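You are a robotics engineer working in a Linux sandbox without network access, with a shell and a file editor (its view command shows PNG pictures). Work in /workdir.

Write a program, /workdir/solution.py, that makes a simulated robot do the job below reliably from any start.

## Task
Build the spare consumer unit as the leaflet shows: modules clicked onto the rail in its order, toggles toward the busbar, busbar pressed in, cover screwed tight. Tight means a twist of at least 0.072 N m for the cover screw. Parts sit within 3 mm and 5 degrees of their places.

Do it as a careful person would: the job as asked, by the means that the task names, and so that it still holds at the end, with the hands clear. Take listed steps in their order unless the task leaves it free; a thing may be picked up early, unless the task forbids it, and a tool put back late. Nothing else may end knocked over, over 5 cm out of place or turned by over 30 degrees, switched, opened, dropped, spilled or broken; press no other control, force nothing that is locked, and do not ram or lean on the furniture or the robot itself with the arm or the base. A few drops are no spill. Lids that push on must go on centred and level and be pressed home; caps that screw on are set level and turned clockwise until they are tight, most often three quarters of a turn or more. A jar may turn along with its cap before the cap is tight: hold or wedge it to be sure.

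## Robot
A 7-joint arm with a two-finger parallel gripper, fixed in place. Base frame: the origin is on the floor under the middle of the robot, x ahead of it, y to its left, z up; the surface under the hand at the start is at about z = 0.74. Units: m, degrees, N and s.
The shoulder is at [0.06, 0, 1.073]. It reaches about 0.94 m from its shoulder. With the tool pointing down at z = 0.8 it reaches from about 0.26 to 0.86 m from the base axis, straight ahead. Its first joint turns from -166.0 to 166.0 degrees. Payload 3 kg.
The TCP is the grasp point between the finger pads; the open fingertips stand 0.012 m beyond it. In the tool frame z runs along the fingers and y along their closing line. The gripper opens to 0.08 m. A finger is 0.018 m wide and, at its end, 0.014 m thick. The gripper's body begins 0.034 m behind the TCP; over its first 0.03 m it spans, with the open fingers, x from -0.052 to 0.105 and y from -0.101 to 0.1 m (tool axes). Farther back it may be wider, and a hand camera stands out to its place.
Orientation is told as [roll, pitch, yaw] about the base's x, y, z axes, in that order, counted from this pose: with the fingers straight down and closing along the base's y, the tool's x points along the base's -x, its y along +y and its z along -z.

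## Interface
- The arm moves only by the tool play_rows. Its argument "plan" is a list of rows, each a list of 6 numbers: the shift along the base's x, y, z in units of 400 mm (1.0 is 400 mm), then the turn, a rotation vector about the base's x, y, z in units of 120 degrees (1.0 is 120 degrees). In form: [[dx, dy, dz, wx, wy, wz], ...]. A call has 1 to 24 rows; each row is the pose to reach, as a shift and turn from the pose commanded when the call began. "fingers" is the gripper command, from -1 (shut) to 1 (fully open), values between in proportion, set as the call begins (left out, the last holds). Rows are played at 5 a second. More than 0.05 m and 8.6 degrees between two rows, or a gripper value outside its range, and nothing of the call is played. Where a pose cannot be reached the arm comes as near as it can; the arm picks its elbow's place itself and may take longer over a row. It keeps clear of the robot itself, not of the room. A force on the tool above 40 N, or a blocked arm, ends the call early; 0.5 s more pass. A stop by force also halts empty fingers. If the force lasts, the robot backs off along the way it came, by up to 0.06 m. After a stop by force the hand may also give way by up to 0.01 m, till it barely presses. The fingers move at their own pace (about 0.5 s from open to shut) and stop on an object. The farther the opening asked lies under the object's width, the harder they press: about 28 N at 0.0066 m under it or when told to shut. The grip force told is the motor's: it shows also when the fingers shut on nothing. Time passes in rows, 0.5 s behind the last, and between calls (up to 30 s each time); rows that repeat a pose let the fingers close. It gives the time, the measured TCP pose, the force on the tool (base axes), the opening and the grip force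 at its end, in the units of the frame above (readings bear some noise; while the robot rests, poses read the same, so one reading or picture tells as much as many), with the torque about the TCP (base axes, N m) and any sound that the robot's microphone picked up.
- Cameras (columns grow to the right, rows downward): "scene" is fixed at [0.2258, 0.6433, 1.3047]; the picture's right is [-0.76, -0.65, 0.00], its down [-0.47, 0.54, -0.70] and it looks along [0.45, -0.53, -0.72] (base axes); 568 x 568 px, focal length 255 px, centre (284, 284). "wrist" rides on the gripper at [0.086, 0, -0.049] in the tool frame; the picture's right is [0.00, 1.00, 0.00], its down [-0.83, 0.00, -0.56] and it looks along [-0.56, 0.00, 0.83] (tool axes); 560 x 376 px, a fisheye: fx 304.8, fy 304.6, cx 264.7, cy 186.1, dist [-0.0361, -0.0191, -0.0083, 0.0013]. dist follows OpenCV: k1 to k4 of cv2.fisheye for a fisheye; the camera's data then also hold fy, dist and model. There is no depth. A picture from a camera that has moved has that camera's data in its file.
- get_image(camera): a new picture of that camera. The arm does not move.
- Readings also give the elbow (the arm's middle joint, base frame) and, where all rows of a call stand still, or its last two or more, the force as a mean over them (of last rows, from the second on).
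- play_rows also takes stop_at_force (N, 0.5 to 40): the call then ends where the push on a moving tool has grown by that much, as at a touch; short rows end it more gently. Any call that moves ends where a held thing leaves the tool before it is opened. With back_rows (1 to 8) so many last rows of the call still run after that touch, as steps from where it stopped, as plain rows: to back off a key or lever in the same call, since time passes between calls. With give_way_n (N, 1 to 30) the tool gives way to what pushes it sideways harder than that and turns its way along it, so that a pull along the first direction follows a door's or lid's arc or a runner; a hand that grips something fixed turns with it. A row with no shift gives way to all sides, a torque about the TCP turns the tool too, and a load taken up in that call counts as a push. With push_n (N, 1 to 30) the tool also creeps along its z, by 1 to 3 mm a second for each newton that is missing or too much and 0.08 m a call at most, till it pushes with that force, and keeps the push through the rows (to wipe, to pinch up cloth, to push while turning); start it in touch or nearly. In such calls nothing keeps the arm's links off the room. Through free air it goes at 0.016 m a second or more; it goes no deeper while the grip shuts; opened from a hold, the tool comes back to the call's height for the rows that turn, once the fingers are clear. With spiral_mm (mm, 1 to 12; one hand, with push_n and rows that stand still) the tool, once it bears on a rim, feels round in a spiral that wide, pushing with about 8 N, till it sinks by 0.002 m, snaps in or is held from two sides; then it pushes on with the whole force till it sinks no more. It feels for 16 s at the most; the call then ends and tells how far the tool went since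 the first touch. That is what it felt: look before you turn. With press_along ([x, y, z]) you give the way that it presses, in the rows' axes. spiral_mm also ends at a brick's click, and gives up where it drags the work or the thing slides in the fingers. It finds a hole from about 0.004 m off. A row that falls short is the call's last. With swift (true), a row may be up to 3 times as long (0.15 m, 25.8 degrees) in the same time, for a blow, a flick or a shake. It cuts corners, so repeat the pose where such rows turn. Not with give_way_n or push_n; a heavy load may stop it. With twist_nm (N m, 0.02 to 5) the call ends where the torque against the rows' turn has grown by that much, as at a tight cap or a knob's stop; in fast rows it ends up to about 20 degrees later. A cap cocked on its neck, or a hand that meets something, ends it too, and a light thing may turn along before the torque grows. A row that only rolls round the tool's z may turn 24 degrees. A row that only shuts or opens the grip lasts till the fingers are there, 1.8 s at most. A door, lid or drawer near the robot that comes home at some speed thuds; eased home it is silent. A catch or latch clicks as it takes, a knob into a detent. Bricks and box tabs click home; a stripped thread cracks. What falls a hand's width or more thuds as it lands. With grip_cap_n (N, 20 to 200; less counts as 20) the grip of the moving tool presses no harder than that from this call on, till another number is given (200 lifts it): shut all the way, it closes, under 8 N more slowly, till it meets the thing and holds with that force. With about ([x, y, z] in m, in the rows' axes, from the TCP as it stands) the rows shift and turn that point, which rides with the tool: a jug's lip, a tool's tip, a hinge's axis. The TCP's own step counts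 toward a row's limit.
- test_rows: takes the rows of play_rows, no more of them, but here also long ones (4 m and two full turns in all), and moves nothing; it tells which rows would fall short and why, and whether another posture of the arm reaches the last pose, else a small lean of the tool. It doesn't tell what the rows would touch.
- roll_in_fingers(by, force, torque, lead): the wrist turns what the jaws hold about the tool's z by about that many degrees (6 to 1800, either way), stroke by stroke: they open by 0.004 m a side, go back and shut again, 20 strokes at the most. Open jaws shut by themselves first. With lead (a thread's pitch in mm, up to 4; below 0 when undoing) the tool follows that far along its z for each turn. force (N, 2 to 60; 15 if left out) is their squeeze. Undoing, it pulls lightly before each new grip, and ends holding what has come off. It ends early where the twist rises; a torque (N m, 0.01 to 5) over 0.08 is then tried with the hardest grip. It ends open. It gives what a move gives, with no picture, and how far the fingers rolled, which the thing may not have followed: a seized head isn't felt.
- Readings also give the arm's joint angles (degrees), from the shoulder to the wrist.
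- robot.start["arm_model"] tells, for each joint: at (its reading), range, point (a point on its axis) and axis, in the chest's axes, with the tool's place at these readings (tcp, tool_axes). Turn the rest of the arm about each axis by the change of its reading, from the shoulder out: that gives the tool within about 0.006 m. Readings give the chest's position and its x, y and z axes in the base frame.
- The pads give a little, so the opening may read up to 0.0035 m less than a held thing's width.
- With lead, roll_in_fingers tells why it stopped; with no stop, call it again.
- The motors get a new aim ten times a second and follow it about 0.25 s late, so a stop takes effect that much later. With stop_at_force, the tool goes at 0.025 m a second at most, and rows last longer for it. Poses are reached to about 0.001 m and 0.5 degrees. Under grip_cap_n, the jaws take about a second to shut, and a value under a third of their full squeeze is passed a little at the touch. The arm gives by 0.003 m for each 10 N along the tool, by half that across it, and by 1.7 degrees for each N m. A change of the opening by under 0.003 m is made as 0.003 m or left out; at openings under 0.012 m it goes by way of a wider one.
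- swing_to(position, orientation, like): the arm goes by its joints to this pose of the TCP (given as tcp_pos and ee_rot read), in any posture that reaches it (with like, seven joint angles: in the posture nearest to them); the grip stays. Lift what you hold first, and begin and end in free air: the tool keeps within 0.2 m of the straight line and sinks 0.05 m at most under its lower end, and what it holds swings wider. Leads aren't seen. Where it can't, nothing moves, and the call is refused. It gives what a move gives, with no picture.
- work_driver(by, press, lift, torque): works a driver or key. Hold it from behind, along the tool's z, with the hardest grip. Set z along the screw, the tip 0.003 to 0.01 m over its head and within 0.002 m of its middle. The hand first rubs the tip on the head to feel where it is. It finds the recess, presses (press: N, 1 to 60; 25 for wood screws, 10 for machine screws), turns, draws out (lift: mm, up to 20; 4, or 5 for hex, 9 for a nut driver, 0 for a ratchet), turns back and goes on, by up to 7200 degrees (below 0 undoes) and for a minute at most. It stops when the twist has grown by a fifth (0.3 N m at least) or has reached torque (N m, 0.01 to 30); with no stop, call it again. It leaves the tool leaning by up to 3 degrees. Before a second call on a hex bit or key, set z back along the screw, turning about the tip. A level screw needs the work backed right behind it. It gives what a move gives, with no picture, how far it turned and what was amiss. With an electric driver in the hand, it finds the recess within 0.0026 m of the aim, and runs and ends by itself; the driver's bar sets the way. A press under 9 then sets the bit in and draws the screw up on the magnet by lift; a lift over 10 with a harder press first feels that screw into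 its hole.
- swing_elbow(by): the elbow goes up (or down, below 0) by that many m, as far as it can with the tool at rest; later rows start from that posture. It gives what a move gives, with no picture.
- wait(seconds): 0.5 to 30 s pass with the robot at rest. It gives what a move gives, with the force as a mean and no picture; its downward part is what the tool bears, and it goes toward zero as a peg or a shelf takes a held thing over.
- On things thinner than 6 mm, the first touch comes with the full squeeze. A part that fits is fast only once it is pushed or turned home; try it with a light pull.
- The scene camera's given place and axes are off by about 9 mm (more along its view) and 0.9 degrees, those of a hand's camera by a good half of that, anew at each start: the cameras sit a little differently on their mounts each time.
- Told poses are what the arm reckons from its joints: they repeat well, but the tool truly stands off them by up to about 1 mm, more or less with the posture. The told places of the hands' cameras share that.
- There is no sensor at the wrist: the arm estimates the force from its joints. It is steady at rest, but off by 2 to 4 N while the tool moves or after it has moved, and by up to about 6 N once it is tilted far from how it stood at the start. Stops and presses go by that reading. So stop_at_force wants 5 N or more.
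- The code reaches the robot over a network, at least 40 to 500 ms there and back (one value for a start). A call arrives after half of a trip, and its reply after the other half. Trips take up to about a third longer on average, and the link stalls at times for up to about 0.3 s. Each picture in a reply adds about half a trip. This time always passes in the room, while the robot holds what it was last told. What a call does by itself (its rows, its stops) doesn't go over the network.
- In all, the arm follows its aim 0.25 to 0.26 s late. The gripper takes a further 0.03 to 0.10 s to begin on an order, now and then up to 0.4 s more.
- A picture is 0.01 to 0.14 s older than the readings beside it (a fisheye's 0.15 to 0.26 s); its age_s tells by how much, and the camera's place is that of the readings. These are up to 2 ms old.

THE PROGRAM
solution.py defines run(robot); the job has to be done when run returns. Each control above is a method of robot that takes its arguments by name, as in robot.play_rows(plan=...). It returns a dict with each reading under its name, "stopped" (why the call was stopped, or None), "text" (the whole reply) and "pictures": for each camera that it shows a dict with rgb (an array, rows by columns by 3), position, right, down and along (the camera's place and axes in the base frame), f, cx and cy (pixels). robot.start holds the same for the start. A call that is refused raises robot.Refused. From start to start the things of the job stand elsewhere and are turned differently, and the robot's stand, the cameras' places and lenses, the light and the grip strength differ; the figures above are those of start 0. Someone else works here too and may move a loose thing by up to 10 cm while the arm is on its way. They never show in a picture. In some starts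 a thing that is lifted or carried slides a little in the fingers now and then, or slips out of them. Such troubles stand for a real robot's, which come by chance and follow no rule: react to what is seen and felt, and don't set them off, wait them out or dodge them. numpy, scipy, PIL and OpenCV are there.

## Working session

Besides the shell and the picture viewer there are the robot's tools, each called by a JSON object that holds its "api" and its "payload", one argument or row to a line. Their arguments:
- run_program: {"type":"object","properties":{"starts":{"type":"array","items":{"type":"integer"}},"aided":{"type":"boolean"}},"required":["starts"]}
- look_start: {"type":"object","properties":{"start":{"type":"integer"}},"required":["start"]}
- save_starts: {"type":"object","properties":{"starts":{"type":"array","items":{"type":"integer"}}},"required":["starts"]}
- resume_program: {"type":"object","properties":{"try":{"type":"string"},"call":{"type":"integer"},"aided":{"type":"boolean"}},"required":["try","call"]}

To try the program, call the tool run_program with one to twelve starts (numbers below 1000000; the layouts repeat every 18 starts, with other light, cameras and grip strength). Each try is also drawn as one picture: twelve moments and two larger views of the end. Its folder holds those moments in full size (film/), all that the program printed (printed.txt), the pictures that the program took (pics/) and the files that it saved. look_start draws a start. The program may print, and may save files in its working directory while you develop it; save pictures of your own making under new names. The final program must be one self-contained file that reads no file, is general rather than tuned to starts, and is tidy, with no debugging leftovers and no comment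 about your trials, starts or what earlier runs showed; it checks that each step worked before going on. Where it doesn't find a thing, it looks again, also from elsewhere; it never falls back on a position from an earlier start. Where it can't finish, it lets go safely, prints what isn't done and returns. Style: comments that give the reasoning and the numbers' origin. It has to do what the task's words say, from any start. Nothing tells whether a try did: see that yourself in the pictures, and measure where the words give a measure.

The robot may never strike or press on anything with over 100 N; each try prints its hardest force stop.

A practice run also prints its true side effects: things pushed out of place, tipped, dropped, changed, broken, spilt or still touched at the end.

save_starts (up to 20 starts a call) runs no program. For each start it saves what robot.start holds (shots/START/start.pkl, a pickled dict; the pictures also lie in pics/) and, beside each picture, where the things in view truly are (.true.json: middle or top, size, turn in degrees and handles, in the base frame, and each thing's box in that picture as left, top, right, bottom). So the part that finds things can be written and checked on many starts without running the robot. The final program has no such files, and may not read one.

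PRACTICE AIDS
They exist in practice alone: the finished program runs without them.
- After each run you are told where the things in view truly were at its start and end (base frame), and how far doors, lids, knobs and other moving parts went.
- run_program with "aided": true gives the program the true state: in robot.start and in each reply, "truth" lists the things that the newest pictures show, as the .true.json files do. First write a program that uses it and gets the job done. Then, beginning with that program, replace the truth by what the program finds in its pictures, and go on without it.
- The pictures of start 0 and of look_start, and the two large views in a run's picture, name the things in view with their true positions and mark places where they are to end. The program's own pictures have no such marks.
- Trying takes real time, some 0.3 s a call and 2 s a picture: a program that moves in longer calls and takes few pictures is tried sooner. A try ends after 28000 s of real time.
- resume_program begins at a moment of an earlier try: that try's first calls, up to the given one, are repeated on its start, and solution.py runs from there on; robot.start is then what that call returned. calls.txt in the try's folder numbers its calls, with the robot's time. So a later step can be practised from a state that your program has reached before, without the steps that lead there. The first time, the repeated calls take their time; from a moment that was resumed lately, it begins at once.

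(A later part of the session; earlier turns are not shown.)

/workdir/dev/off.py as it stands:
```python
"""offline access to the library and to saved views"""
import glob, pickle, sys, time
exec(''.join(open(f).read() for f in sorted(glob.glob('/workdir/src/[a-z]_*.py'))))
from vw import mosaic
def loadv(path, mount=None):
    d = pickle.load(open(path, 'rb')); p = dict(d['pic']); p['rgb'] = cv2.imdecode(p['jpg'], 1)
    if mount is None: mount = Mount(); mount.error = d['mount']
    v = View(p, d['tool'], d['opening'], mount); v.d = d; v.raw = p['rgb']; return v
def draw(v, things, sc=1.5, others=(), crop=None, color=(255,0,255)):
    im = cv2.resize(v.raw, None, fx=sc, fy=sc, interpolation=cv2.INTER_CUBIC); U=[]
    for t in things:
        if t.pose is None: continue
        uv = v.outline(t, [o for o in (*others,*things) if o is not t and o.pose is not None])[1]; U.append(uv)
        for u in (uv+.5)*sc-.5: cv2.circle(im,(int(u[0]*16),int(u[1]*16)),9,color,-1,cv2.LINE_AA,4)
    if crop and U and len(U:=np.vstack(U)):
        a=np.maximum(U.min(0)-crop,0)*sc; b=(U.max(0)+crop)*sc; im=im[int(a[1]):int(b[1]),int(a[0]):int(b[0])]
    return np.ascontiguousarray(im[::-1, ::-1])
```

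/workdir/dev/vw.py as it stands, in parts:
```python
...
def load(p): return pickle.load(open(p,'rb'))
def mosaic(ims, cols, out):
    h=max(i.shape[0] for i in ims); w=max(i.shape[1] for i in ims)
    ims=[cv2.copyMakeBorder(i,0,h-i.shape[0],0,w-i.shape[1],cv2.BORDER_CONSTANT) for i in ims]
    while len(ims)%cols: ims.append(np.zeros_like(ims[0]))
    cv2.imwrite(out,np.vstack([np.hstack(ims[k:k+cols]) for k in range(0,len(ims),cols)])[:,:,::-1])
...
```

{"api": "run_program", "payload": {
  "starts": [1]
}}

```text
start 1: the program ran to its end; ended at 67 s after 38 calls; force stops 0; side effects: none; picture: runs/005_start1/film.png
truly, at the start (base frame, m): front cover middle [0.563, 0.368, 0.778], turned -45.0 degrees; main switch middle [0.179, 0.759, 0.79], turned -45.0 degrees; safety switch middle [0.13, 0.808, 0.79], turned -45.0 degrees; forty amp breaker middle [0.062, 0.692, 0.79], turned -45.0 degrees; thirty-two amp breaker middle [0.229, 0.709, 0.79], turned -45.0 degrees; sixteen amp breaker middle [-0.001, 0.755, 0.79], turned -45.0 degrees; sixteen amp breaker middle [0.133, 0.621, 0.79], turned -45.0 degrees; six amp breaker middle [0.098, 0.656, 0.79], turned -45.0 degrees; six amp breaker middle [0.087, 0.851, 0.79], turned -45.0 degrees; blank module middle [0.239, 0.807, 0.761], turned 48.0 degrees; busbar middle [0.315, 0.393, 0.756], turned 17.0 degrees; cover screw middle [0.17, 0.557, 0.756], turned -129.0 degrees; consumer unit board middle [0.317, 0.529, 0.754], turned -45.0 degrees; consumer unit base middle [0.352, 0.564, 0.787], turned -45.0 degrees; cross screwdriver middle [0.479, 0.274, 0.767], turned -45.0 degrees
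truly, at the end (base frame, m): front cover middle [0.563, 0.368, 0.778], turned -45.0 degrees; main switch middle [0.179, 0.759, 0.79], turned -45.0 degrees; safety switch middle [0.13, 0.808, 0.79], turned -45.0 degrees; forty amp breaker middle [0.062, 0.692, 0.79], turned -45.0 degrees; thirty-two amp breaker middle [0.229, 0.709, 0.79], turned -45.0 degrees; sixteen amp breaker middle [-0.001, 0.755, 0.79], turned -45.0 degrees; sixteen amp breaker middle [0.133, 0.621, 0.79], turned -45.0 degrees; six amp breaker middle [0.098, 0.656, 0.79], turned -45.0 degrees; six amp breaker middle [0.087, 0.851, 0.79], turned -45.0 degrees; blank module middle [0.239, 0.807, 0.761], turned 48.0 degrees; busbar middle [0.315, 0.393, 0.756], turned 17.0 degrees; consumer unit leaflet middle [0.544, 0.718, 0.873], turned -43.0 degrees; consumer unit base middle [0.352, 0.564, 0.787], turned -45.0 degrees; consumer unit board middle [0.317, 0.529, 0.754], turned -45.0 degrees; cross screwdriver middle [0.479, 0.274, 0.767], turned -45.0 degrees
views 1 base [0.3519 0.5637 0.7521] 45.06 mount [-4.9 -9.3  2.6  0.1 -0.1 -6.8] cpu 1.6
```

```bash
cd /workdir && cat dev/vw.py; python3 -c "
import json;d=json.load(open([f for f in __import__('glob').glob('shots/0/pics/*scene*.true.json')][0]));print(json.dumps(d)[:3000])"
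```

```text
import pickle, sys, cv2, numpy as np
def load(p): return pickle.load(open(p,'rb'))
def mosaic(ims, cols, out):
    h=max(i.shape[0] for i in ims); w=max(i.shape[1] for i in ims)
    ims=[cv2.copyMakeBorder(i,0,h-i.shape[0],0,w-i.shape[1],cv2.BORDER_CONSTANT) for i in ims]
    while len(ims)%cols: ims.append(np.zeros_like(ims[0]))
    cv2.imwrite(out,np.vstack([np.hstack(ims[k:k+cols]) for k in range(0,len(ims),cols)])[:,:,::-1])
if __name__=='__main__':
    d,out,s,cols=sys.argv[1:5]
    ims=[]
    for n in sys.argv[5:]:
        im=load(f'{d}/{n}.pkl')['pic']['rgb'][::-1,::-1]
        ims.append(cv2.resize(im,None,fx=float(s),fy=float(s),interpolation=cv2.INTER_CUBIC))
    mosaic(ims,int(cols),out)
{"time_s": 0.0, "things": [{"name": "front cover", "centre": [0.608, -0.038, 0.778], "size": [0.263, 0.157, 0.052], "yaw": -90.0, "tilt": 0, "foot_top_z": [0.752, 0.804], "box": [290, 215, 369, 273]}, {"name": "main switch", "centre": [0.613, 0.51, 0.79], "size": [0.036, 0.084, 0.076], "yaw": -90.0, "tilt": 0, "foot_top_z": [0.752, 0.828], "box": [185, 315, 220, 354]}, {"name": "safety switch", "centre": [0.639, 0.589, 0.77], "size": [0.036, 0.084, 0.076], "yaw": 49.0, "tilt": 90, "foot_top_z": [0.752, 0.787], "box": [150, 329, 194, 369]}, {"name": "forty amp breaker", "centre": [0.483, 0.545, 0.79], "size": [0.018, 0.084, 0.076], "yaw": -90.0, "tilt": 0, "foot_top_z": [0.752, 0.828], "box": [207, 360, 241, 399]}, {"name": "thirty-two amp breaker", "centre": [0.613, 0.44, 0.79], "size": [0.018, 0.084, 0.076], "yaw": -90.0, "tilt": 0, "foot_top_z": [0.752, 0.828], "box": [211, 301, 239, 334]}, {"name": "sixteen amp breaker", "centre": [0.483, 0.635, 0.79], "size": [0.018, 0.084, 0.076], "yaw": -90.0, "tilt": 0, "foot_top_z": [0.752, 0.828], "box": [170, 390, 207, 434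]}, {"name": "sixteen amp breaker", "centre": [0.483, 0.445, 0.79], "size": [0.018, 0.084, 0.076], "yaw": -90.0, "tilt": 0, "foot_top_z": [0.752, 0.828], "box": [242, 331, 273, 367]}, {"name": "six amp breaker", "centre": [0.483, 0.495, 0.79], "size": [0.018, 0.084, 0.076], "yaw": -90.0, "tilt": 0, "foot_top_z": [0.752, 0.828], "box": [226, 345, 258, 382]}, {"name": "six amp breaker", "centre": [0.613, 0.64, 0.79], "size": [0.018, 0.084, 0.076], "yaw": -90.0, "tilt": 0, "foot_top_z": [0.752, 0.828], "box": [137, 353, 170, 391]}, {"name": "blank module", "centre": [0.483, 0.59, 0.786], "size": [0.018, 0.084, 0.068], "yaw": -90.0, "tilt": 0, "foot_top_z": [0.752, 0.82], "box": [190, 374, 225, 416]}, {"name": "busbar", "centre": [0.449, 0.183, 0.756], "size": [0.14, 0.009, 0.026], "yaw": -6.0, "tilt": 90, "foot_top_z": [0.752, 0.761], "box": [312, 286, 352, 316]}, {"name": "cover screw", "centre": [0.495, 0.212, 0.756], "size": [0.009, 0.009, 0.018], "yaw": -102.0, "tilt": 79, "foot_top_z": [0.749, 0.762]}, {"name": "cover screw", "centre": [0.446, -0.074, 0.756], "size": [0.009, 0.009, 0.018], "yaw": 173.0, "tilt": 79, "foot_top_z": [0.749, 0.762]}, {"name": "cross screwdriver", "centre": [0.483, -0.045, 0.767], "size": [0.204, 0.034, 0.031], "yaw": -90.0, "tilt": 0, "foot_top_z": [0.752, 0.783], "handles": [[0.483, 0.011, 0.767]], "box": [343, 244, 376, 273]}, {"name": "consumer unit board", "centre": [0.548, 0.25, 0.754], "size": [0.86, 0.296, 0.028], "yaw": -90.0, "tilt": 0, "foot_top_z": [0.74, 0.768], "box": [122, 226, 401, 469]}, {"name": "consumer unit base", "centre": [0.598, 0.25, 0.787], "size": [0.256, 0.15, 0.07], "yaw": -90.0, "tilt": 0, "foot_top_z": [0.752, 0.821], "box": [228, 244, 324, 327]}]}
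```

{"api": "run_program", "payload": {
  "starts": [0,2,3,4,5,6,7,8,9]
}}

```text
start 0: the program ran to its end; ended at 75 s after 38 calls; force stops 0; side effects: none; picture: runs/006_start0/film.png
truly, at the start (base frame, m): front cover middle [0.608, -0.038, 0.778], turned -90.0 degrees; main switch middle [0.613, 0.51, 0.79], turned -90.0 degrees; safety switch middle [0.639, 0.589, 0.77], turned 49.0 degrees; forty amp breaker middle [0.483, 0.545, 0.79], turned -90.0 degrees; thirty-two amp breaker middle [0.613, 0.44, 0.79], turned -90.0 degrees; sixteen amp breaker middle [0.483, 0.635, 0.79], turned -90.0 degrees; sixteen amp breaker middle [0.483, 0.445, 0.79], turned -90.0 degrees; six amp breaker middle [0.483, 0.495, 0.79], turned -90.0 degrees; six amp breaker middle [0.613, 0.64, 0.79], turned -90.0 degrees; blank module middle [0.483, 0.59, 0.786], turned -90.0 degrees; busbar middle [0.449, 0.183, 0.756], turned -6.0 degrees; cover screw middle [0.495, 0.212, 0.756], turned -102.0 degrees; cover screw middle [0.446, -0.074, 0.756], turned 173.0 degrees; cross screwdriver middle [0.483, -0.045, 0.767], turned -90.0 degrees; consumer unit board middle [0.548, 0.25, 0.754], turned -90.0 degrees; consumer unit base middle [0.598, 0.25, 0.787], turned -90.0 degrees
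truly, at the end (base frame, m): front cover middle [0.608, -0.038, 0.778], turned -90.0 degrees; main switch middle [0.613, 0.51, 0.79], turned -90.0 degrees; safety switch middle [0.639, 0.589, 0.77], turned 49.0 degrees; forty amp breaker middle [0.483, 0.545, 0.79], turned -90.0 degrees; thirty-two amp breaker middle [0.613, 0.44, 0.79], turned -90.0 degrees; sixteen amp breaker middle [0.483, 0.635, 0.79], turned -90.0 degrees; sixteen amp breaker middle [0.483, 0.445, 0.79], turned -90.0 degrees; six amp breaker middle [0.483, 0.495, 0.79], turned -90.0 degrees; six amp breaker middle [0.613, 0.64, 0.79], turned -90.0 degrees; blank module middle [0.483, 0.59, 0.786], turned -90.0 degrees; busbar middle [0.449, 0.183, 0.756], turned -6.0 degrees; cover screw middle [0.495, 0.212, 0.756], turned -102.0 degrees; consumer unit leaflet middle [0.834, 0.226, 0.873], turned -90.0 degrees; consumer unit base middle [0.598, 0.25, 0.787], turned -90.0 degrees; consumer unit board middle [0.548, 0.25, 0.754], turned -90.0 degrees; cross screwdriver middle [0.483, -0.045, 0.767], turned -90.0 degrees
views 1 base [0.5985 0.2503 0.7526] 0.24 mount [ -1.1  -3.7   0.2   2.8   5.4 -10.3] cpu 1.5

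start 2: the program ran to its end; ended at 74 s after 38 calls; force stops 0; side effects: none; picture: runs/006_start2/film.png
truly, at the start (base frame, m): front cover middle [0.563, 0.297, 0.778], turned -45.0 degrees; main switch middle [0.179, 0.688, 0.79], turned -45.0 degrees; safety switch middle [0.129, 0.738, 0.79], turned -45.0 degrees; forty amp breaker middle [0.062, 0.621, 0.79], turned -45.0 degrees; thirty-two amp breaker middle [0.228, 0.639, 0.79], turned -45.0 degrees; sixteen amp breaker middle [-0.001, 0.684, 0.79], turned -45.0 degrees; sixteen amp breaker middle [0.133, 0.55, 0.79], turned -45.0 degrees; six amp breaker middle [0.098, 0.585, 0.79], turned -45.0 degrees; six amp breaker middle [0.087, 0.78, 0.79], turned -45.0 degrees; blank module middle [0.03, 0.653, 0.786], turned -45.0 degrees; busbar middle [0.013, 0.546, 0.753], turned -45.0 degrees; consumer unit board middle [0.317, 0.458, 0.754], turned -45.0 degrees
truly, at the end (base frame, m): front cover middle [0.563, 0.297, 0.778], turned -45.0 degrees; main switch middle [0.179, 0.688, 0.79], turned -45.0 degrees; safety switch middle [0.129, 0.738, 0.79], turned -45.0 degrees; forty amp breaker middle [0.062, 0.621, 0.79], turned -45.0 degrees; thirty-two amp breaker middle [0.228, 0.639, 0.79], turned -45.0 degrees; sixteen amp breaker middle [-0.001, 0.684, 0.79], turned -45.0 degrees; sixteen amp breaker middle [0.133, 0.55, 0.79], turned -45.0 degrees; six amp breaker middle [0.098, 0.585, 0.79], turned -45.0 degrees; six amp breaker middle [0.087, 0.78, 0.79], turned -45.0 degrees; blank module middle [0.03, 0.653, 0.786], turned -45.0 degrees; busbar middle [0.013, 0.546, 0.753], turned -45.0 degrees; cover screw middle [0.475, 0.516, 0.743], turned 57.0 degrees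; consumer unit leaflet middle [0.528, 0.643, 0.873], turned -47.0 degrees; consumer unit base middle [0.352, 0.494, 0.787], turned -45.0 degrees; consumer unit board middle [0.317, 0.458, 0.754], turned -45.0 degrees; cross screwdriver middle [0.479, 0.204, 0.767], turned -45.0 degrees
views 1 base [0.3514 0.4939 0.753 ] 44.59 mount [ 5.8  0.5 -6.4  3.9 -0.6 -5.2] cpu 2.3

start 3: the program ran to its end; ended at 64 s after 38 calls; force stops 0; side effects: none; picture: runs/006_start3/film.png
truly, at the start (base frame, m): front cover middle [0.674, -0.136, 0.778], turned 167.0 degrees; main switch middle [0.687, 0.458, 0.77], turned -6.0 degrees; safety switch middle [0.613, 0.53, 0.79], turned -90.0 degrees; forty amp breaker middle [0.483, 0.495, 0.79], turned -90.0 degrees; thirty-two amp breaker middle [0.613, 0.39, 0.79], turned -90.0 degrees; sixteen amp breaker middle [0.483, 0.585, 0.79], turned -90.0 degrees; sixteen amp breaker middle [0.483, 0.395, 0.79], turned -90.0 degrees; six amp breaker middle [0.483, 0.445, 0.79], turned -90.0 degrees; six amp breaker middle [0.613, 0.59, 0.79], turned -90.0 degrees; blank module middle [0.407, 0.516, 0.761], turned 144.0 degrees; busbar middle [0.435, 0.29, 0.756], turned 66.0 degrees; cover screw middle [0.483, 0.143, 0.756], turned 19.0 degrees; cover screw middle [0.435, -0.127, 0.756], turned 139.0 degrees; cross screwdriver middle [0.483, -0.095, 0.767], turned -90.0 degrees
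truly, at the end (base frame, m): front cover middle [0.674, -0.136, 0.778], turned 167.0 degrees; main switch middle [0.687, 0.458, 0.77], turned -6.0 degrees; safety switch middle [0.613, 0.53, 0.79], turned -90.0 degrees; forty amp breaker middle [0.483, 0.495, 0.79], turned -90.0 degrees; thirty-two amp breaker middle [0.613, 0.39, 0.79], turned -90.0 degrees; sixteen amp breaker middle [0.483, 0.585, 0.79], turned -90.0 degrees; sixteen amp breaker middle [0.483, 0.395, 0.79], turned -90.0 degrees; six amp breaker middle [0.483, 0.445, 0.79], turned -90.0 degrees; six amp breaker middle [0.613, 0.59, 0.79], turned -90.0 degrees; blank module middle [0.407, 0.516, 0.761], turned 144.0 degrees; busbar middle [0.435, 0.29, 0.756], turned 66.0 degrees; cover screw middle [0.483, 0.143, 0.756], turned 19.0 degrees; consumer unit leaflet middle [0.85, 0.2, 0.873], turned -90.0 degrees; consumer unit base middle [0.598, 0.2, 0.787], turned -90.0 degrees; consumer unit board middle [0.548, 0.2, 0.754], turned -90.0 degrees; cross screwdriver middle [0.483, -0.095, 0.767], turned -90.0 degrees
views 1 base [0.5982 0.1997 0.7532] -0.19 mount [ 0.8 -3.2  6.7  3.5 -5.9  6. ] cpu 1.3

start 4: the program ran to its end; ended at 63 s after 38 calls; force stops 0; side effects: none; picture: runs/006_start4/film.png
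truly, at the start (base frame, m): front cover middle [0.563, 0.297, 0.778], turned -45.0 degrees; main switch middle [0.19, 0.682, 0.77], turned 88.0 degrees; safety switch middle [0.14, 0.739, 0.77], turned 80.0 degrees; forty amp breaker middle [0.062, 0.621, 0.79], turned -45.0 degrees; thirty-two amp breaker middle [0.229, 0.638, 0.79], turned -45.0 degrees; sixteen amp breaker middle [-0.001, 0.684, 0.79], turned -45.0 degrees; sixteen amp breaker middle [0.133, 0.55, 0.79], turned -45.0 degrees; six amp breaker middle [0.098, 0.585, 0.79], turned -45.0 degrees; six amp breaker middle [0.087, 0.78, 0.79], turned -45.0 degrees; blank module middle [0.031, 0.653, 0.786], turned -45.0 degrees; busbar middle [0.171, 0.432, 0.756], turned 20.0 degrees; consumer unit board middle [0.317, 0.458, 0.754], turned -45.0 degrees; consumer unit base middle [0.352, 0.493, 0.787], turned -45.0 degrees
truly, at the end (base frame, m): front cover middle [0.563, 0.297, 0.778], turned -45.0 degrees; main switch middle [0.19, 0.682, 0.77], turned 88.0 degrees; safety switch middle [0.14, 0.739, 0.77], turned 80.0 degrees; forty amp breaker middle [0.062, 0.621, 0.79], turned -45.0 degrees; thirty-two amp breaker middle [0.229, 0.638, 0.79], turned -45.0 degrees; sixteen amp breaker middle [-0.001, 0.684, 0.79], turned -45.0 degrees; sixteen amp breaker middle [0.133, 0.55, 0.79], turned -45.0 degrees; six amp breaker middle [0.098, 0.585, 0.79], turned -45.0 degrees; six amp breaker middle [0.087, 0.78, 0.79], turned -45.0 degrees; blank module middle [0.031, 0.653, 0.786], turned -45.0 degrees; busbar middle [0.171, 0.432, 0.756], turned 20.0 degrees; consumer unit base middle [0.352, 0.493, 0.787], turned -45.0 degrees; consumer unit leaflet middle [0.482, 0.708, 0.873], turned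 -44.0 degrees; consumer unit board middle [0.317, 0.458, 0.754], turned -45.0 degrees; cross screwdriver middle [0.479, 0.204, 0.767], turned -45.0 degrees
views 1 base [0.3523 0.4934 0.7523] 44.74 mount [ 4.3  3.9  4.6  7.5 -4.1 -2.3] cpu 2.3

start 5: the program ran to its end; ended at 61 s after 38 calls; force stops 0; side effects: none; picture: runs/006_start5/film.png
truly, at the start (base frame, m): front cover middle [0.608, -0.088, 0.778], turned -90.0 degrees; main switch middle [0.584, 0.465, 0.77], turned -59.0 degrees; safety switch middle [0.613, 0.53, 0.79], turned -90.0 degrees; forty amp breaker middle [0.483, 0.495, 0.79], turned -90.0 degrees; thirty-two amp breaker middle [0.613, 0.39, 0.79], turned -90.0 degrees; sixteen amp breaker middle [0.483, 0.585, 0.79], turned -90.0 degrees; sixteen amp breaker middle [0.483, 0.395, 0.79], turned -90.0 degrees; six amp breaker middle [0.483, 0.445, 0.79], turned -90.0 degrees; six amp breaker middle [0.613, 0.59, 0.79], turned -90.0 degrees; blank module middle [0.42, 0.544, 0.761], turned 99.0 degrees; busbar middle [0.424, 0.13, 0.756], turned 121.0 degrees; cover screw middle [0.458, 0.345, 0.756], turned 9.0 degrees; cover screw middle [0.396, -0.078, 0.749], turned -161.0 degrees; cross screwdriver middle [0.483, -0.095, 0.767], turned -90.0 degrees
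truly, at the end (base frame, m): front cover middle [0.608, -0.088, 0.778], turned -90.0 degrees; main switch middle [0.584, 0.465, 0.77], turned -59.0 degrees; safety switch middle [0.613, 0.53, 0.79], turned -90.0 degrees; forty amp breaker middle [0.483, 0.495, 0.79], turned -90.0 degrees; thirty-two amp breaker middle [0.613, 0.39, 0.79], turned -90.0 degrees; sixteen amp breaker middle [0.483, 0.585, 0.79], turned -90.0 degrees; sixteen amp breaker middle [0.483, 0.395, 0.79], turned -90.0 degrees; six amp breaker middle [0.483, 0.445, 0.79], turned -90.0 degrees; six amp breaker middle [0.613, 0.59, 0.79], turned -90.0 degrees; blank module middle [0.42, 0.544, 0.761], turned 99.0 degrees; busbar middle [0.424, 0.13, 0.756], turned 121.0 degrees; consumer unit leaflet middle [0.83, 0.235, 0.873], turned -87.0 degrees; consumer unit base middle [0.598, 0.2, 0.787], turned -90.0 degrees; consumer unit board middle [0.548, 0.2, 0.754], turned -90.0 degrees; cross screwdriver middle [0.483, -0.095, 0.767], turned -90.0 degrees
views 1 base [0.5982 0.1999 0.7527] -0.57 mount [-1.9  1.9 -1.9 -0.7  4.6  1.1] cpu 1.3

start 6: the program ran to its end; ended at 73 s after 42 calls; force stops 0; side effects: none; picture: runs/006_start6/film.png
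truly, at the start (base frame, m): front cover middle [0.374, -0.561, 0.778], turned -54.0 degrees; main switch middle [0.759, -0.108, 0.79], turned -135.0 degrees; safety switch middle [0.808, -0.058, 0.79], turned -135.0 degrees; forty amp breaker middle [0.692, 0.009, 0.79], turned -135.0 degrees; thirty-two amp breaker middle [0.709, -0.157, 0.79], turned -135.0 degrees; sixteen amp breaker middle [0.755, 0.072, 0.79], turned -135.0 degrees; sixteen amp breaker middle [0.621, -0.062, 0.79], turned -135.0 degrees; six amp breaker middle [0.656, -0.027, 0.79], turned -135.0 degrees; six amp breaker middle [0.851, -0.016, 0.79], turned -135.0 degrees; blank module middle [0.723, 0.041, 0.786], turned -135.0 degrees; busbar middle [0.543, -0.138, 0.756], turned 66.0 degrees; cover screw middle [0.501, -0.493, 0.749], turned -29.0 degrees
truly, at the end (base frame, m): front cover middle [0.374, -0.561, 0.778], turned -54.0 degrees; main switch middle [0.759, -0.108, 0.79], turned -135.0 degrees; safety switch middle [0.808, -0.058, 0.79], turned -135.0 degrees; forty amp breaker middle [0.692, 0.009, 0.79], turned -135.0 degrees; thirty-two amp breaker middle [0.709, -0.157, 0.79], turned -135.0 degrees; sixteen amp breaker middle [0.755, 0.072, 0.79], turned -135.0 degrees; sixteen amp breaker middle [0.621, -0.062, 0.79], turned -135.0 degrees; six amp breaker middle [0.656, -0.027, 0.79], turned -135.0 degrees; six amp breaker middle [0.851, -0.016, 0.79], turned -135.0 degrees; blank module middle [0.723, 0.041, 0.786], turned -135.0 degrees; busbar middle [0.543, -0.138, 0.756], turned 66.0 degrees; cover screw middle [0.501, -0.493, 0.749], turned -29.0 degrees; consumer unit leaflet middle [0.733, -0.451, 0.873], turned -135.0 degrees; consumer unit base middle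 [0.564, -0.281, 0.787], turned -135.0 degrees; consumer unit board middle [0.529, -0.246, 0.754], turned -135.0 degrees; cross screwdriver middle [0.275, -0.409, 0.767], turned -135.0 degrees
views 3 base [ 0.565  -0.2811  0.7526] -45.18 mount [ 2.4  1.4 -1.1  3.1 -5.8 11.1] cpu 2.9

start 7: the program ran to its end; ended at 72 s after 38 calls; force stops 0; side effects: none; picture: runs/006_start7/film.png
truly, at the start (base frame, m): front cover middle [0.563, 0.368, 0.778], turned -45.0 degrees; main switch middle [0.179, 0.759, 0.79], turned -45.0 degrees; safety switch middle [0.13, 0.808, 0.79], turned -45.0 degrees; forty amp breaker middle [0.062, 0.692, 0.79], turned -45.0 degrees; thirty-two amp breaker middle [0.229, 0.709, 0.79], turned -45.0 degrees; sixteen amp breaker middle [-0.001, 0.755, 0.79], turned -45.0 degrees; sixteen amp breaker middle [0.133, 0.621, 0.79], turned -45.0 degrees; six amp breaker middle [0.098, 0.656, 0.79], turned -45.0 degrees; six amp breaker middle [0.087, 0.851, 0.79], turned -45.0 degrees; blank module middle [0.031, 0.723, 0.786], turned -45.0 degrees; busbar middle [0.322, 0.354, 0.756], turned 25.0 degrees; cover screw middle [0.301, 0.458, 0.756], turned -79.0 degrees; cover screw middle [0.456, 0.193, 0.756], turned -122.0 degrees; cross screwdriver middle [0.479, 0.274, 0.767], turned -45.0 degrees; consumer unit board middle [0.317, 0.529, 0.754], turned -45.0 degrees; consumer unit base middle [0.352, 0.564, 0.787], turned -45.0 degrees
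truly, at the end (base frame, m): front cover middle [0.563, 0.368, 0.778], turned -45.0 degrees; main switch middle [0.179, 0.759, 0.79], turned -45.0 degrees; safety switch middle [0.13, 0.808, 0.79], turned -45.0 degrees; forty amp breaker middle [0.062, 0.692, 0.79], turned -45.0 degrees; thirty-two amp breaker middle [0.229, 0.709, 0.79], turned -45.0 degrees; sixteen amp breaker middle [-0.001, 0.755, 0.79], turned -45.0 degrees; sixteen amp breaker middle [0.133, 0.621, 0.79], turned -45.0 degrees; six amp breaker middle [0.098, 0.656, 0.79], turned -45.0 degrees; six amp breaker middle [0.087, 0.851, 0.79], turned -45.0 degrees; blank module middle [0.031, 0.723, 0.786], turned -45.0 degrees; busbar middle [0.322, 0.354, 0.756], turned 25.0 degrees; cover screw middle [0.301, 0.458, 0.756], turned -79.0 degrees; consumer unit leaflet middle [0.556, 0.705, 0.873], turned -49.0 degrees; consumer unit base middle [0.352, 0.564, 0.787], turned -45.0 degrees; consumer unit board middle [0.317, 0.529, 0.754], turned -45.0 degrees; cross screwdriver middle [0.479, 0.274, 0.767], turned -45.0 degrees
views 1 base [0.3523 0.5643 0.7524] 44.84 mount [  2.3   0.3 -10.1   3.5   8.2  -0.6] cpu 1.4

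start 8: the program ran to its end; ended at 64 s after 38 calls; force stops 0; side effects: none; picture: runs/006_start8/film.png
truly, at the start (base frame, m): front cover middle [0.563, 0.368, 0.778], turned -45.0 degrees; main switch middle [0.164, 0.732, 0.77], turned -19.0 degrees; safety switch middle [0.15, 0.849, 0.77], turned 121.0 degrees; forty amp breaker middle [0.062, 0.692, 0.79], turned -45.0 degrees; thirty-two amp breaker middle [0.228, 0.709, 0.79], turned -45.0 degrees; sixteen amp breaker middle [-0.001, 0.755, 0.79], turned -45.0 degrees; sixteen amp breaker middle [0.133, 0.621, 0.79], turned -45.0 degrees; six amp breaker middle [0.098, 0.656, 0.79], turned -45.0 degrees; six amp breaker middle [0.087, 0.851, 0.79], turned -45.0 degrees; blank module middle [0.03, 0.723, 0.786], turned -45.0 degrees; busbar middle [0.171, 0.451, 0.753], turned 118.0 degrees; cover screw middle [0.344, 0.379, 0.755], turned -121.0 degrees; cross screwdriver middle [0.479, 0.274, 0.767], turned -45.0 degrees; consumer unit board middle [0.317, 0.529, 0.754], turned -45.0 degrees; consumer unit base middle [0.352, 0.564, 0.787], turned -45.0 degrees
truly, at the end (base frame, m): front cover middle [0.563, 0.368, 0.778], turned -45.0 degrees; main switch middle [0.164, 0.732, 0.77], turned -19.0 degrees; safety switch middle [0.15, 0.849, 0.77], turned 121.0 degrees; forty amp breaker middle [0.062, 0.692, 0.79], turned -45.0 degrees; thirty-two amp breaker middle [0.228, 0.709, 0.79], turned -45.0 degrees; sixteen amp breaker middle [-0.001, 0.755, 0.79], turned -45.0 degrees; sixteen amp breaker middle [0.133, 0.621, 0.79], turned -45.0 degrees; six amp breaker middle [0.098, 0.656, 0.79], turned -45.0 degrees; six amp breaker middle [0.087, 0.851,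 0.79], turned -45.0 degrees; blank module middle [0.03, 0.723, 0.786], turned -45.0 degrees; busbar middle [0.171, 0.451, 0.753], turned 118.0 degrees; cover screw middle [0.631, 0.434, 0.743], turned -142.0 degrees; consumer unit leaflet middle [0.539, 0.705, 0.873], turned -39.0 degrees; consumer unit base middle [0.352, 0.564, 0.787], turned -45.0 degrees; consumer unit board middle [0.317, 0.529, 0.754], turned -45.0 degrees; cross screwdriver middle [0.479, 0.274, 0.767], turned -45.0 degrees
views 1 base [0.3521 0.5641 0.7531] 44.84 mount [  5.3  -2.1  -4.3 -11.4  10.7  -5.9] cpu 1.4

start 9: the program ran to its end; ended at 74 s after 38 calls; force stops 0; side effects: none; picture: runs/006_start9/film.png
truly, at the start (base frame, m): front cover middle [0.634, 0.368, 0.778], turned -45.0 degrees; main switch middle [0.297, 0.783, 0.77], turned 60.0 degrees; safety switch middle [0.2, 0.808, 0.79], turned -45.0 degrees; forty amp breaker middle [0.133, 0.692, 0.79], turned -45.0 degrees; thirty-two amp breaker middle [0.299, 0.709, 0.79], turned -45.0 degrees; sixteen amp breaker middle [0.069, 0.755, 0.79], turned -45.0 degrees; sixteen amp breaker middle [0.204, 0.621, 0.79], turned -45.0 degrees; six amp breaker middle [0.168, 0.656, 0.79], turned -45.0 degrees; six amp breaker middle [0.158, 0.851, 0.79], turned -45.0 degrees; blank module middle [0.101, 0.723, 0.786], turned -45.0 degrees; busbar middle [0.304, 0.416, 0.756], turned -40.0 degrees; cover screw middle [0.335, 0.496, 0.756], turned 176.0 degrees; cross screwdriver middle [0.55, 0.274, 0.767], turned -45.0 degrees; consumer unit board middle [0.388, 0.529, 0.754], turned -45.0 degrees; consumer unit base middle [0.423, 0.564, 0.787], turned -45.0 degrees
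truly, at the end (base frame, m): front cover middle [0.634, 0.368, 0.778], turned -45.0 degrees; main switch middle [0.297, 0.783, 0.77], turned 60.0 degrees; safety switch middle [0.2, 0.808, 0.79], turned -45.0 degrees; forty amp breaker middle [0.133, 0.692, 0.79], turned -45.0 degrees; thirty-two amp breaker middle [0.299, 0.709, 0.79], turned -45.0 degrees; sixteen amp breaker middle [0.069, 0.755, 0.79], turned -45.0 degrees; sixteen amp breaker middle [0.204, 0.621, 0.79], turned -45.0 degrees; six amp breaker middle [0.168, 0.656, 0.79], turned -45.0 degrees; six amp breaker middle [0.158, 0.851, 0.79], turned -45.0 degrees; blank module middle [0.101, 0.723, 0.786], turned -45.0 degrees; busbar middle [0.304, 0.416, 0.756], turned -40.0 degrees; cover screw middle [0.335, 0.496, 0.756], turned 176.0 degrees; consumer unit leaflet middle [0.641, 0.649, 0.873], turned -45.0 degrees; consumer unit base middle [0.423, 0.564, 0.787], turned -45.0 degrees; consumer unit board middle [0.388, 0.529, 0.754], turned -45.0 degrees; cross screwdriver middle [0.55, 0.274, 0.767], turned -45.0 degrees
views 1 base [0.4231 0.5642 0.7539] 45.54 mount [ 3.5  3.7  4.6 -1.6  4.8 -3.5] cpu 1.5
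```

{"api": "run_program", "payload": {
  "starts": [10,11,12,13,14,15,16,17]
}}

```text
start 10: the program ran to its end; ended at 61 s after 38 calls; force stops 0; side effects: none; picture: runs/007_start10/film.png
truly, at the start (base frame, m): front cover middle [0.608, -0.088, 0.778], turned -90.0 degrees; main switch middle [0.692, 0.45, 0.77], turned -8.0 degrees; safety switch middle [0.613, 0.53, 0.79], turned -90.0 degrees; forty amp breaker middle [0.483, 0.495, 0.79], turned -90.0 degrees; thirty-two amp breaker middle [0.613, 0.39, 0.79], turned -90.0 degrees; sixteen amp breaker middle [0.483, 0.585, 0.79], turned -90.0 degrees; sixteen amp breaker middle [0.483, 0.395, 0.79], turned -90.0 degrees; six amp breaker middle [0.483, 0.445, 0.79], turned -90.0 degrees; six amp breaker middle [0.613, 0.59, 0.79], turned -90.0 degrees; blank module middle [0.483, 0.54, 0.786], turned -90.0 degrees; busbar middle [0.439, 0.307, 0.756], turned -62.0 degrees; cover screw middle [0.42, 0.199, 0.756], turned 148.0 degrees; cover screw middle [0.428, -0.033, 0.763], turned -90.0 degrees; cross screwdriver middle [0.483, -0.095, 0.767], turned -90.0 degrees; consumer unit board middle [0.548, 0.2, 0.754], turned -90.0 degrees; consumer unit base middle [0.598, 0.2, 0.787], turned -90.0 degrees
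truly, at the end (base frame, m): front cover middle [0.608, -0.088, 0.778], turned -90.0 degrees; main switch middle [0.692, 0.45, 0.77], turned -8.0 degrees; safety switch middle [0.613, 0.53, 0.79], turned -90.0 degrees; forty amp breaker middle [0.483, 0.495, 0.79], turned -90.0 degrees; thirty-two amp breaker middle [0.613, 0.39, 0.79], turned -90.0 degrees; sixteen amp breaker middle [0.483, 0.585, 0.79], turned -90.0 degrees; sixteen amp breaker middle [0.483, 0.395, 0.79], turned -90.0 degrees; six amp breaker middle [0.483, 0.445, 0.79], turned -90.0 degrees; six amp breaker middle [0.613, 0.59, 0.79], turned -90.0 degrees; blank module middle [0.483, 0.54, 0.786], turned -90.0 degrees; busbar middle [0.439, 0.307, 0.756], turned -62.0 degrees; consumer unit leaflet middle [0.835, 0.134, 0.873], turned -89.0 degrees; consumer unit base middle [0.598, 0.2, 0.787], turned -90.0 degrees; consumer unit board middle [0.548, 0.2, 0.754], turned -90.0 degrees; cross screwdriver middle [0.483, -0.095, 0.767], turned -90.0 degrees
views 1 base [0.5983 0.2    0.7521] -0.32 mount [ 0.5  4.3 -2.9 -3.2  8.3  6.3] cpu 1.3

start 11: the program ran to its end; ended at 71 s after 38 calls; force stops 0; side effects: none; picture: runs/007_start11/film.png
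truly, at the start (base frame, m): front cover middle [0.598, 0.332, 0.778], turned -45.0 degrees; main switch middle [0.262, 0.763, 0.77], turned 51.0 degrees; safety switch middle [0.171, 0.727, 0.77], turned 51.0 degrees; forty amp breaker middle [0.098, 0.656, 0.79], turned -45.0 degrees; thirty-two amp breaker middle [0.264, 0.674, 0.79], turned -45.0 degrees; sixteen amp breaker middle [0.034, 0.72, 0.79], turned -45.0 degrees; sixteen amp breaker middle [0.168, 0.585, 0.79], turned -45.0 degrees; six amp breaker middle [0.133, 0.621, 0.79], turned -45.0 degrees; six amp breaker middle [0.122, 0.815, 0.79], turned -45.0 degrees; blank module middle [0.066, 0.688, 0.786], turned -45.0 degrees; busbar middle [0.314, 0.309, 0.754], turned -14.0 degrees
truly, at the end (base frame, m): front cover middle [0.598, 0.332, 0.778], turned -45.0 degrees; main switch middle [0.262, 0.763, 0.77], turned 51.0 degrees; safety switch middle [0.171, 0.727, 0.77], turned 51.0 degrees; forty amp breaker middle [0.098, 0.656, 0.79], turned -45.0 degrees; thirty-two amp breaker middle [0.264, 0.674, 0.79], turned -45.0 degrees; sixteen amp breaker middle [0.034, 0.72, 0.79], turned -45.0 degrees; sixteen amp breaker middle [0.168, 0.585, 0.79], turned -45.0 degrees; six amp breaker middle [0.133, 0.621, 0.79], turned -45.0 degrees; six amp breaker middle [0.122, 0.815, 0.79], turned -45.0 degrees; blank module middle [0.066, 0.688, 0.786], turned -45.0 degrees; busbar middle [0.314, 0.309, 0.754], turned -14.0 degrees; consumer unit leaflet middle [0.578, 0.656, 0.873], turned -43.0 degrees; consumer unit base middle [0.387, 0.529, 0.787], turned -45.0 degrees; consumer unit board middle [0.352, 0.494, 0.754], turned -45.0 degrees; cross screwdriver middle [0.515, 0.239, 0.767], turned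 -45.0 degrees
views 1 base [0.3875 0.5286 0.7527] 45.15 mount [ 3.1  0.1  5.3  2.1  3.  -5.9] cpu 2.3

start 12: the program ran to its end; ended at 73 s after 42 calls; force stops 0; side effects: none; picture: runs/007_start12/film.png
truly, at the start (base frame, m): front cover middle [0.658, -0.038, 0.778], turned -90.0 degrees; main switch middle [0.663, 0.51, 0.79], turned -90.0 degrees; safety switch middle [0.663, 0.58, 0.79], turned -90.0 degrees; forty amp breaker middle [0.533, 0.545, 0.79], turned -90.0 degrees; thirty-two amp breaker middle [0.663, 0.44, 0.79], turned -90.0 degrees; sixteen amp breaker middle [0.533, 0.635, 0.79], turned -90.0 degrees; sixteen amp breaker middle [0.533, 0.445, 0.79], turned -90.0 degrees; six amp breaker middle [0.533, 0.495, 0.79], turned -90.0 degrees; six amp breaker middle [0.663, 0.64, 0.79], turned -90.0 degrees; blank module middle [0.533, 0.59, 0.786], turned -90.0 degrees; busbar middle [0.46, 0.289, 0.756], turned -111.0 degrees
truly, at the end (base frame, m): front cover middle [0.658, -0.038, 0.778], turned -90.0 degrees; main switch middle [0.663, 0.51, 0.79], turned -90.0 degrees; safety switch middle [0.663, 0.58, 0.79], turned -90.0 degrees; forty amp breaker middle [0.533, 0.545, 0.79], turned -90.0 degrees; thirty-two amp breaker middle [0.663, 0.44, 0.79], turned -90.0 degrees; sixteen amp breaker middle [0.533, 0.635, 0.79], turned -90.0 degrees; sixteen amp breaker middle [0.533, 0.445, 0.79], turned -90.0 degrees; six amp breaker middle [0.533, 0.495, 0.79], turned -90.0 degrees; six amp breaker middle [0.663, 0.64, 0.79], turned -90.0 degrees; blank module middle [0.533, 0.59, 0.786], turned -90.0 degrees; busbar middle [0.46, 0.289, 0.756], turned -111.0 degrees; cover screw middle [0.534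, 0.285, 0.755], turned 94.0 degrees; consumer unit leaflet middle [0.891, 0.177, 0.873], turned -87.0 degrees; consumer unit base middle [0.648, 0.25, 0.787], turned -90.0 degrees; consumer unit board middle [0.598, 0.25, 0.754], turned -90.0 degrees; cross screwdriver middle [0.533, -0.045, 0.767], turned -90.0 degrees
views 3 base [0.6477 0.2506 0.7527] 0.17 mount [-2.9 -0.5  2.2  0.4 -8.2 -5.5] cpu 2.8

start 13: the program ran to its end; ended at 70 s after 38 calls; force stops 0; side effects: none; picture: runs/007_start13/film.png
truly, at the start (base frame, m): front cover middle [0.634, 0.368, 0.778], turned -45.0 degrees; main switch middle [0.25, 0.759, 0.79], turned -45.0 degrees; safety switch middle [0.2, 0.808, 0.79], turned -45.0 degrees; forty amp breaker middle [0.133, 0.692, 0.79], turned -45.0 degrees; thirty-two amp breaker middle [0.299, 0.709, 0.79], turned -45.0 degrees; sixteen amp breaker middle [0.069, 0.755, 0.79], turned -45.0 degrees; sixteen amp breaker middle [0.204, 0.621, 0.79], turned -45.0 degrees; six amp breaker middle [0.168, 0.656, 0.79], turned -45.0 degrees; six amp breaker middle [0.158, 0.851, 0.79], turned -45.0 degrees; blank module middle [0.101, 0.723, 0.786], turned -45.0 degrees; busbar middle [0.317, 0.458, 0.768], turned -45.0 degrees
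truly, at the end (base frame, m): front cover middle [0.634, 0.368, 0.778], turned -45.0 degrees; main switch middle [0.25, 0.759, 0.79], turned -45.0 degrees; safety switch middle [0.2, 0.808, 0.79], turned -45.0 degrees; forty amp breaker middle [0.133, 0.692, 0.79], turned -45.0 degrees; thirty-two amp breaker middle [0.299, 0.709, 0.79], turned -45.0 degrees; sixteen amp breaker middle [0.069, 0.755, 0.79], turned -45.0 degrees; sixteen amp breaker middle [0.204, 0.621, 0.79], turned -45.0 degrees; six amp breaker middle [0.168, 0.656, 0.79], turned -45.0 degrees; six amp breaker middle [0.158, 0.851, 0.79], turned -45.0 degrees; blank module middle [0.101, 0.723, 0.786], turned -45.0 degrees; busbar middle [0.317, 0.458, 0.768], turned -45.0 degrees; cover screw middle [0.481, 0.378, 0.756], turned -65.0 degrees; consumer unit leaflet middle [0.629, 0.681, 0.873], turned -42.0 degrees; consumer unit base middle [0.423, 0.564, 0.787], turned -45.0 degrees; consumer unit board middle [0.388, 0.529, 0.754], turned -45.0 degrees; cross screwdriver middle [0.55, 0.274, 0.767], turned -45.0 degrees
views 1 base [0.4235 0.563  0.7531] 44.83 mount [-0.8  3.7  2.3  2.8 -1.9 -1.1] cpu 1.9

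start 14: the program ran to its end; ended at 44 s after 17 calls; force stops 0; side effects: none; picture: runs/007_start14/film.png
truly, at the start (base frame, m): front cover middle [0.528, 0.332, 0.778], turned -45.0 degrees; main switch middle [0.164, 0.724, 0.77], turned 8.0 degrees; safety switch middle [0.094, 0.773, 0.79], turned -45.0 degrees; forty amp breaker middle [0.027, 0.656, 0.79], turned -45.0 degrees; thirty-two amp breaker middle [0.193, 0.674, 0.79], turned -45.0 degrees; sixteen amp breaker middle [-0.037, 0.72, 0.79], turned -45.0 degrees; sixteen amp breaker middle [0.098, 0.585, 0.79], turned -45.0 degrees; six amp breaker middle [0.062, 0.621, 0.79], turned -45.0 degrees; six amp breaker middle [0.052, 0.815, 0.79], turned -45.0 degrees; blank module middle [-0.005, 0.688, 0.786], turned -45.0 degrees; busbar middle [0.145, 0.456, 0.756], turned 46.0 degrees; consumer unit base middle [0.317, 0.529, 0.787], turned -45.0 degrees; consumer unit board middle [0.282, 0.494, 0.754], turned -45.0 degrees
truly, at the end (base frame, m): front cover middle [0.528, 0.332, 0.778], turned -45.0 degrees; main switch middle [0.164, 0.724, 0.77], turned 8.0 degrees; safety switch middle [0.094, 0.773, 0.79], turned -45.0 degrees; forty amp breaker middle [0.027, 0.656, 0.79], turned -45.0 degrees; thirty-two amp breaker middle [0.193, 0.674, 0.79], turned -45.0 degrees; sixteen amp breaker middle [-0.037, 0.72, 0.79], turned -45.0 degrees; sixteen amp breaker middle [0.098, 0.585, 0.79], turned -45.0 degrees; six amp breaker middle [0.062, 0.621, 0.79], turned -45.0 degrees; six amp breaker middle [0.052, 0.815, 0.79], turned -45.0 degrees; blank module middle [-0.005, 0.688, 0.786], turned -45.0 degrees; busbar middle [0.145, 0.456, 0.756], turned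 46.0 degrees; cover screw middle [0.33, 0.327, 0.755], turned -77.0 degrees
TROUBLE the unit's base is nowhere to be seen [98.2, 15.8, 30.0, 96.8, -5.7, 85.4, 9.6]

start 15: the program ran to its end; ended at 69 s after 38 calls; force stops 0; side effects: none; picture: runs/007_start15/film.png
truly, at the start (base frame, m): front cover middle [0.598, 0.332, 0.778], turned -45.0 degrees; main switch middle [0.238, 0.764, 0.77], turned 85.0 degrees; safety switch middle [0.167, 0.716, 0.77], turned 31.0 degrees; forty amp breaker middle [0.098, 0.656, 0.79], turned -45.0 degrees; thirty-two amp breaker middle [0.264, 0.674, 0.79], turned -45.0 degrees; sixteen amp breaker middle [0.034, 0.72, 0.79], turned -45.0 degrees; sixteen amp breaker middle [0.168, 0.585, 0.79], turned -45.0 degrees; six amp breaker middle [0.133, 0.621, 0.79], turned -45.0 degrees; six amp breaker middle [0.123, 0.815, 0.79], turned -45.0 degrees; blank module middle [0.066, 0.688, 0.786], turned -45.0 degrees; busbar middle [0.139, 0.497, 0.756], turned 158.0 degrees
truly, at the end (base frame, m): front cover middle [0.598, 0.332, 0.778], turned -45.0 degrees; main switch middle [0.238, 0.764, 0.77], turned 85.0 degrees; safety switch middle [0.167, 0.716, 0.77], turned 31.0 degrees; forty amp breaker middle [0.098, 0.656, 0.79], turned -45.0 degrees; thirty-two amp breaker middle [0.264, 0.674, 0.79], turned -45.0 degrees; sixteen amp breaker middle [0.034, 0.72, 0.79], turned -45.0 degrees; sixteen amp breaker middle [0.168, 0.585, 0.79], turned -45.0 degrees; six amp breaker middle [0.133, 0.621, 0.79], turned -45.0 degrees; six amp breaker middle [0.123, 0.815, 0.79], turned -45.0 degrees; blank module middle [0.066, 0.688, 0.786], turned -45.0 degrees; busbar middle [0.139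, 0.497, 0.756], turned 158.0 degrees; consumer unit base middle [0.388, 0.529, 0.787], turned -45.0 degrees; consumer unit leaflet middle [0.52, 0.735, 0.873], turned -47.0 degrees; consumer unit board middle [0.352, 0.493, 0.754], turned -45.0 degrees; cross screwdriver middle [0.515, 0.239, 0.767], turned -45.0 degrees
views 1 base [0.3881 0.529  0.7531] 44.36 mount [  1.9  -2.1  -3.3   6.6 -10.9   9.4] cpu 2.2

start 16: the program ran to its end; ended at 58 s after 38 calls; force stops 0; side effects: none; picture: runs/007_start16/film.png
truly, at the start (base frame, m): front cover middle [0.537, 0.347, 0.778], turned -47.0 degrees; main switch middle [0.144, 0.723, 0.79], turned -45.0 degrees; safety switch middle [0.094, 0.773, 0.79], turned -45.0 degrees; forty amp breaker middle [0.027, 0.656, 0.79], turned -45.0 degrees; thirty-two amp breaker middle [0.193, 0.674, 0.79], turned -45.0 degrees; sixteen amp breaker middle [-0.037, 0.72, 0.79], turned -45.0 degrees; sixteen amp breaker middle [0.098, 0.585, 0.79], turned -45.0 degrees; six amp breaker middle [0.062, 0.621, 0.79], turned -45.0 degrees; six amp breaker middle [0.052, 0.815, 0.79], turned -45.0 degrees; blank module middle [0.106, 0.854, 0.786], turned 48.0 degrees; busbar middle [0.159, 0.424, 0.756], turned 106.0 degrees; cover screw middle [0.244, 0.364, 0.756], turned -162.0 degrees; cover screw middle [0.381, 0.16, 0.743], turned -38.0 degrees; cross screwdriver middle [0.444, 0.239, 0.767], turned -45.0 degrees; consumer unit board middle [0.282, 0.494, 0.754], turned -45.0 degrees; consumer unit base middle [0.317, 0.529, 0.787], turned -45.0 degrees
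truly, at the end (base frame, m): front cover middle [0.537, 0.347, 0.778], turned -47.0 degrees; main switch middle [0.144, 0.723, 0.79], turned -45.0 degrees; safety switch middle [0.094, 0.773, 0.79], turned -45.0 degrees; forty amp breaker middle [0.027, 0.656, 0.79], turned -45.0 degrees; thirty-two amp breaker middle [0.193, 0.674, 0.79], turned -45.0 degrees; sixteen amp breaker middle [-0.037, 0.72, 0.79], turned -45.0 degrees; sixteen amp breaker middle [0.098, 0.585, 0.79], turned -45.0 degrees; six amp breaker middle [0.062, 0.621, 0.79], turned -45.0 degrees; six amp breaker middle [0.052, 0.815, 0.79], turned -45.0 degrees; blank module middle [0.106, 0.854, 0.786], turned 48.0 degrees; busbar middle [0.159, 0.424, 0.756], turned 106.0 degrees; consumer unit leaflet middle [0.522, 0.656, 0.873], turned -42.0 degrees; consumer unit base middle [0.317, 0.529, 0.787], turned -45.0 degrees; consumer unit board middle [0.282, 0.494, 0.754], turned -45.0 degrees; cross screwdriver middle [0.444, 0.239, 0.767], turned -45.0 degrees
views 1 base [0.3163 0.5285 0.7522] 44.72 mount [ 2.3 -0.6  1.  -1.4  2.4 11.8] cpu 1.2

start 17: the program ran to its end; ended at 62 s after 38 calls; force stops 0; side effects: none; picture: runs/007_start17/film.png
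truly, at the start (base frame, m): front cover middle [0.775, 0.297, 0.778], turned -45.0 degrees; main switch middle [0.391, 0.688, 0.79], turned -45.0 degrees; safety switch middle [0.383, 0.769, 0.77], turned 78.0 degrees; forty amp breaker middle [0.274, 0.621, 0.79], turned -45.0 degrees; thirty-two amp breaker middle [0.441, 0.639, 0.79], turned -45.0 degrees; sixteen amp breaker middle [0.211, 0.684, 0.79], turned -45.0 degrees; sixteen amp breaker middle [0.345, 0.55, 0.79], turned -45.0 degrees; six amp breaker middle [0.31, 0.585, 0.79], turned -45.0 degrees; six amp breaker middle [0.299, 0.78, 0.79], turned -45.0 degrees; blank module middle [0.243, 0.653, 0.786], turned -45.0 degrees; busbar middle [0.358, 0.435, 0.756], turned 144.0 degrees; consumer unit board middle [0.529, 0.458, 0.754], turned -45.0 degrees; consumer unit base middle [0.564, 0.494, 0.787], turned -45.0 degrees
truly, at the end (base frame, m): front cover middle [0.775, 0.297, 0.778], turned -45.0 degrees; main switch middle [0.391, 0.688, 0.79], turned -45.0 degrees; safety switch middle [0.383, 0.769, 0.77], turned 78.0 degrees; forty amp breaker middle [0.274, 0.621, 0.79], turned -45.0 degrees; thirty-two amp breaker middle [0.441, 0.639, 0.79], turned -45.0 degrees; sixteen amp breaker middle [0.211, 0.684, 0.79], turned -45.0 degrees; sixteen amp breaker middle [0.345, 0.55, 0.79], turned -45.0 degrees; six amp breaker middle [0.31, 0.585, 0.79], turned -45.0 degrees; six amp breaker middle [0.299, 0.78, 0.79], turned -45.0 degrees; blank module middle [0.243, 0.653, 0.786], turned -45.0 degrees; busbar middle [0.358, 0.435, 0.756], turned 144.0 degrees; cover screw middle [0.545, 0.379, 0.756], turned 135.0 degrees; consumer unit base middle [0.564, 0.494, 0.787], turned -45.0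 degrees; consumer unit leaflet middle [0.705, 0.696, 0.873], turned -49.0 degrees; consumer unit board middle [0.529, 0.458, 0.754], turned -45.0 degrees; cross screwdriver middle [0.692, 0.204, 0.767], turned -45.0 degrees
views 1 base [0.5641 0.4934 0.752 ] 44.97 mount [-4.5  1.6  0.2 -4.2  0.  -8. ] cpu 1.8
```

```bash
cd /workdir && mkdir -p data && for d in runs/005_start1 runs/006_start* runs/007_start*; do n=${d##*start}; ln -sfn ../$d data/$n; done; ls data/14 data/0; cd dev && cat > /tmp/a.py <<'E'
from off import *
ims=[draw(loadv(f),[],1) for f in sorted(glob.glob('/workdir/data/14/v*.pkl'))]
mosaic(ims,3,'/workdir/pics/a.png')
ims=[draw(loadv(sorted(glob.glob(f'/workdir/data/{k}/v*.pkl'))[-1]),[],1.0)[40:300,60:500] for k in range(18) if k!=14]
mosaic(ims,4,'/workdir/pics/b.png')
E
PYTHONPATH=. python3 /tmp/a.py
```

```text
data/0:
calls.txt
film
film.png
pics
printed.txt
solution.py
v001.pkl
v002.pkl
v003.pkl
v004.pkl
v005.pkl
v006.pkl
v007.pkl
v008.pkl
v009.pkl
v010.pkl
v011.pkl
v012.pkl
v013.pkl
v014.pkl
v015.pkl
v016.pkl
v017.pkl
v018.pkl

data/14:
calls.txt
film
film.png
pics
printed.txt
solution.py
v001.pkl
v002.pkl
v003.pkl
v004.pkl
v005.pkl
v006.pkl
v007.pklTraceback (most recent call last):
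  File "/tmp/a.py", line 1, in <module>
    from off import *
  File "/workdir/dev/off.py", line 3, in <module>
    exec(''.join(open(f).read() for f in sorted(glob.glob('/workdir/src/[a-z]_*.py'))))
    ~~~~^^^^^^^^^^^^^^^^^^^^^^^^^^^^^^^^^^^^^^^^^^^^^^^^^^^^^^^^^^^^^^^^^^^^^^^^^^^^^^^
  File "<string>", line 12, in <module>
ModuleNotFoundError: No module named 'cv2'
```

View /workdir/pics/a.png

```text
The path /workdir/pics/a.png does not exist. Please provide a valid path.
```

View /workdir/pics/b.png

```text
The path /workdir/pics/b.png does not exist. Please provide a valid path.
```

```bash
cd /workdir && cat > o <<'E'
#!/bin/bash
cd /workdir/dev; PYTHONPATH=/workdir/dev:$PYTHONPATH python3 "$@"
E
chmod +x o; ./o /tmp/a.py
```

```text
(no output)
```

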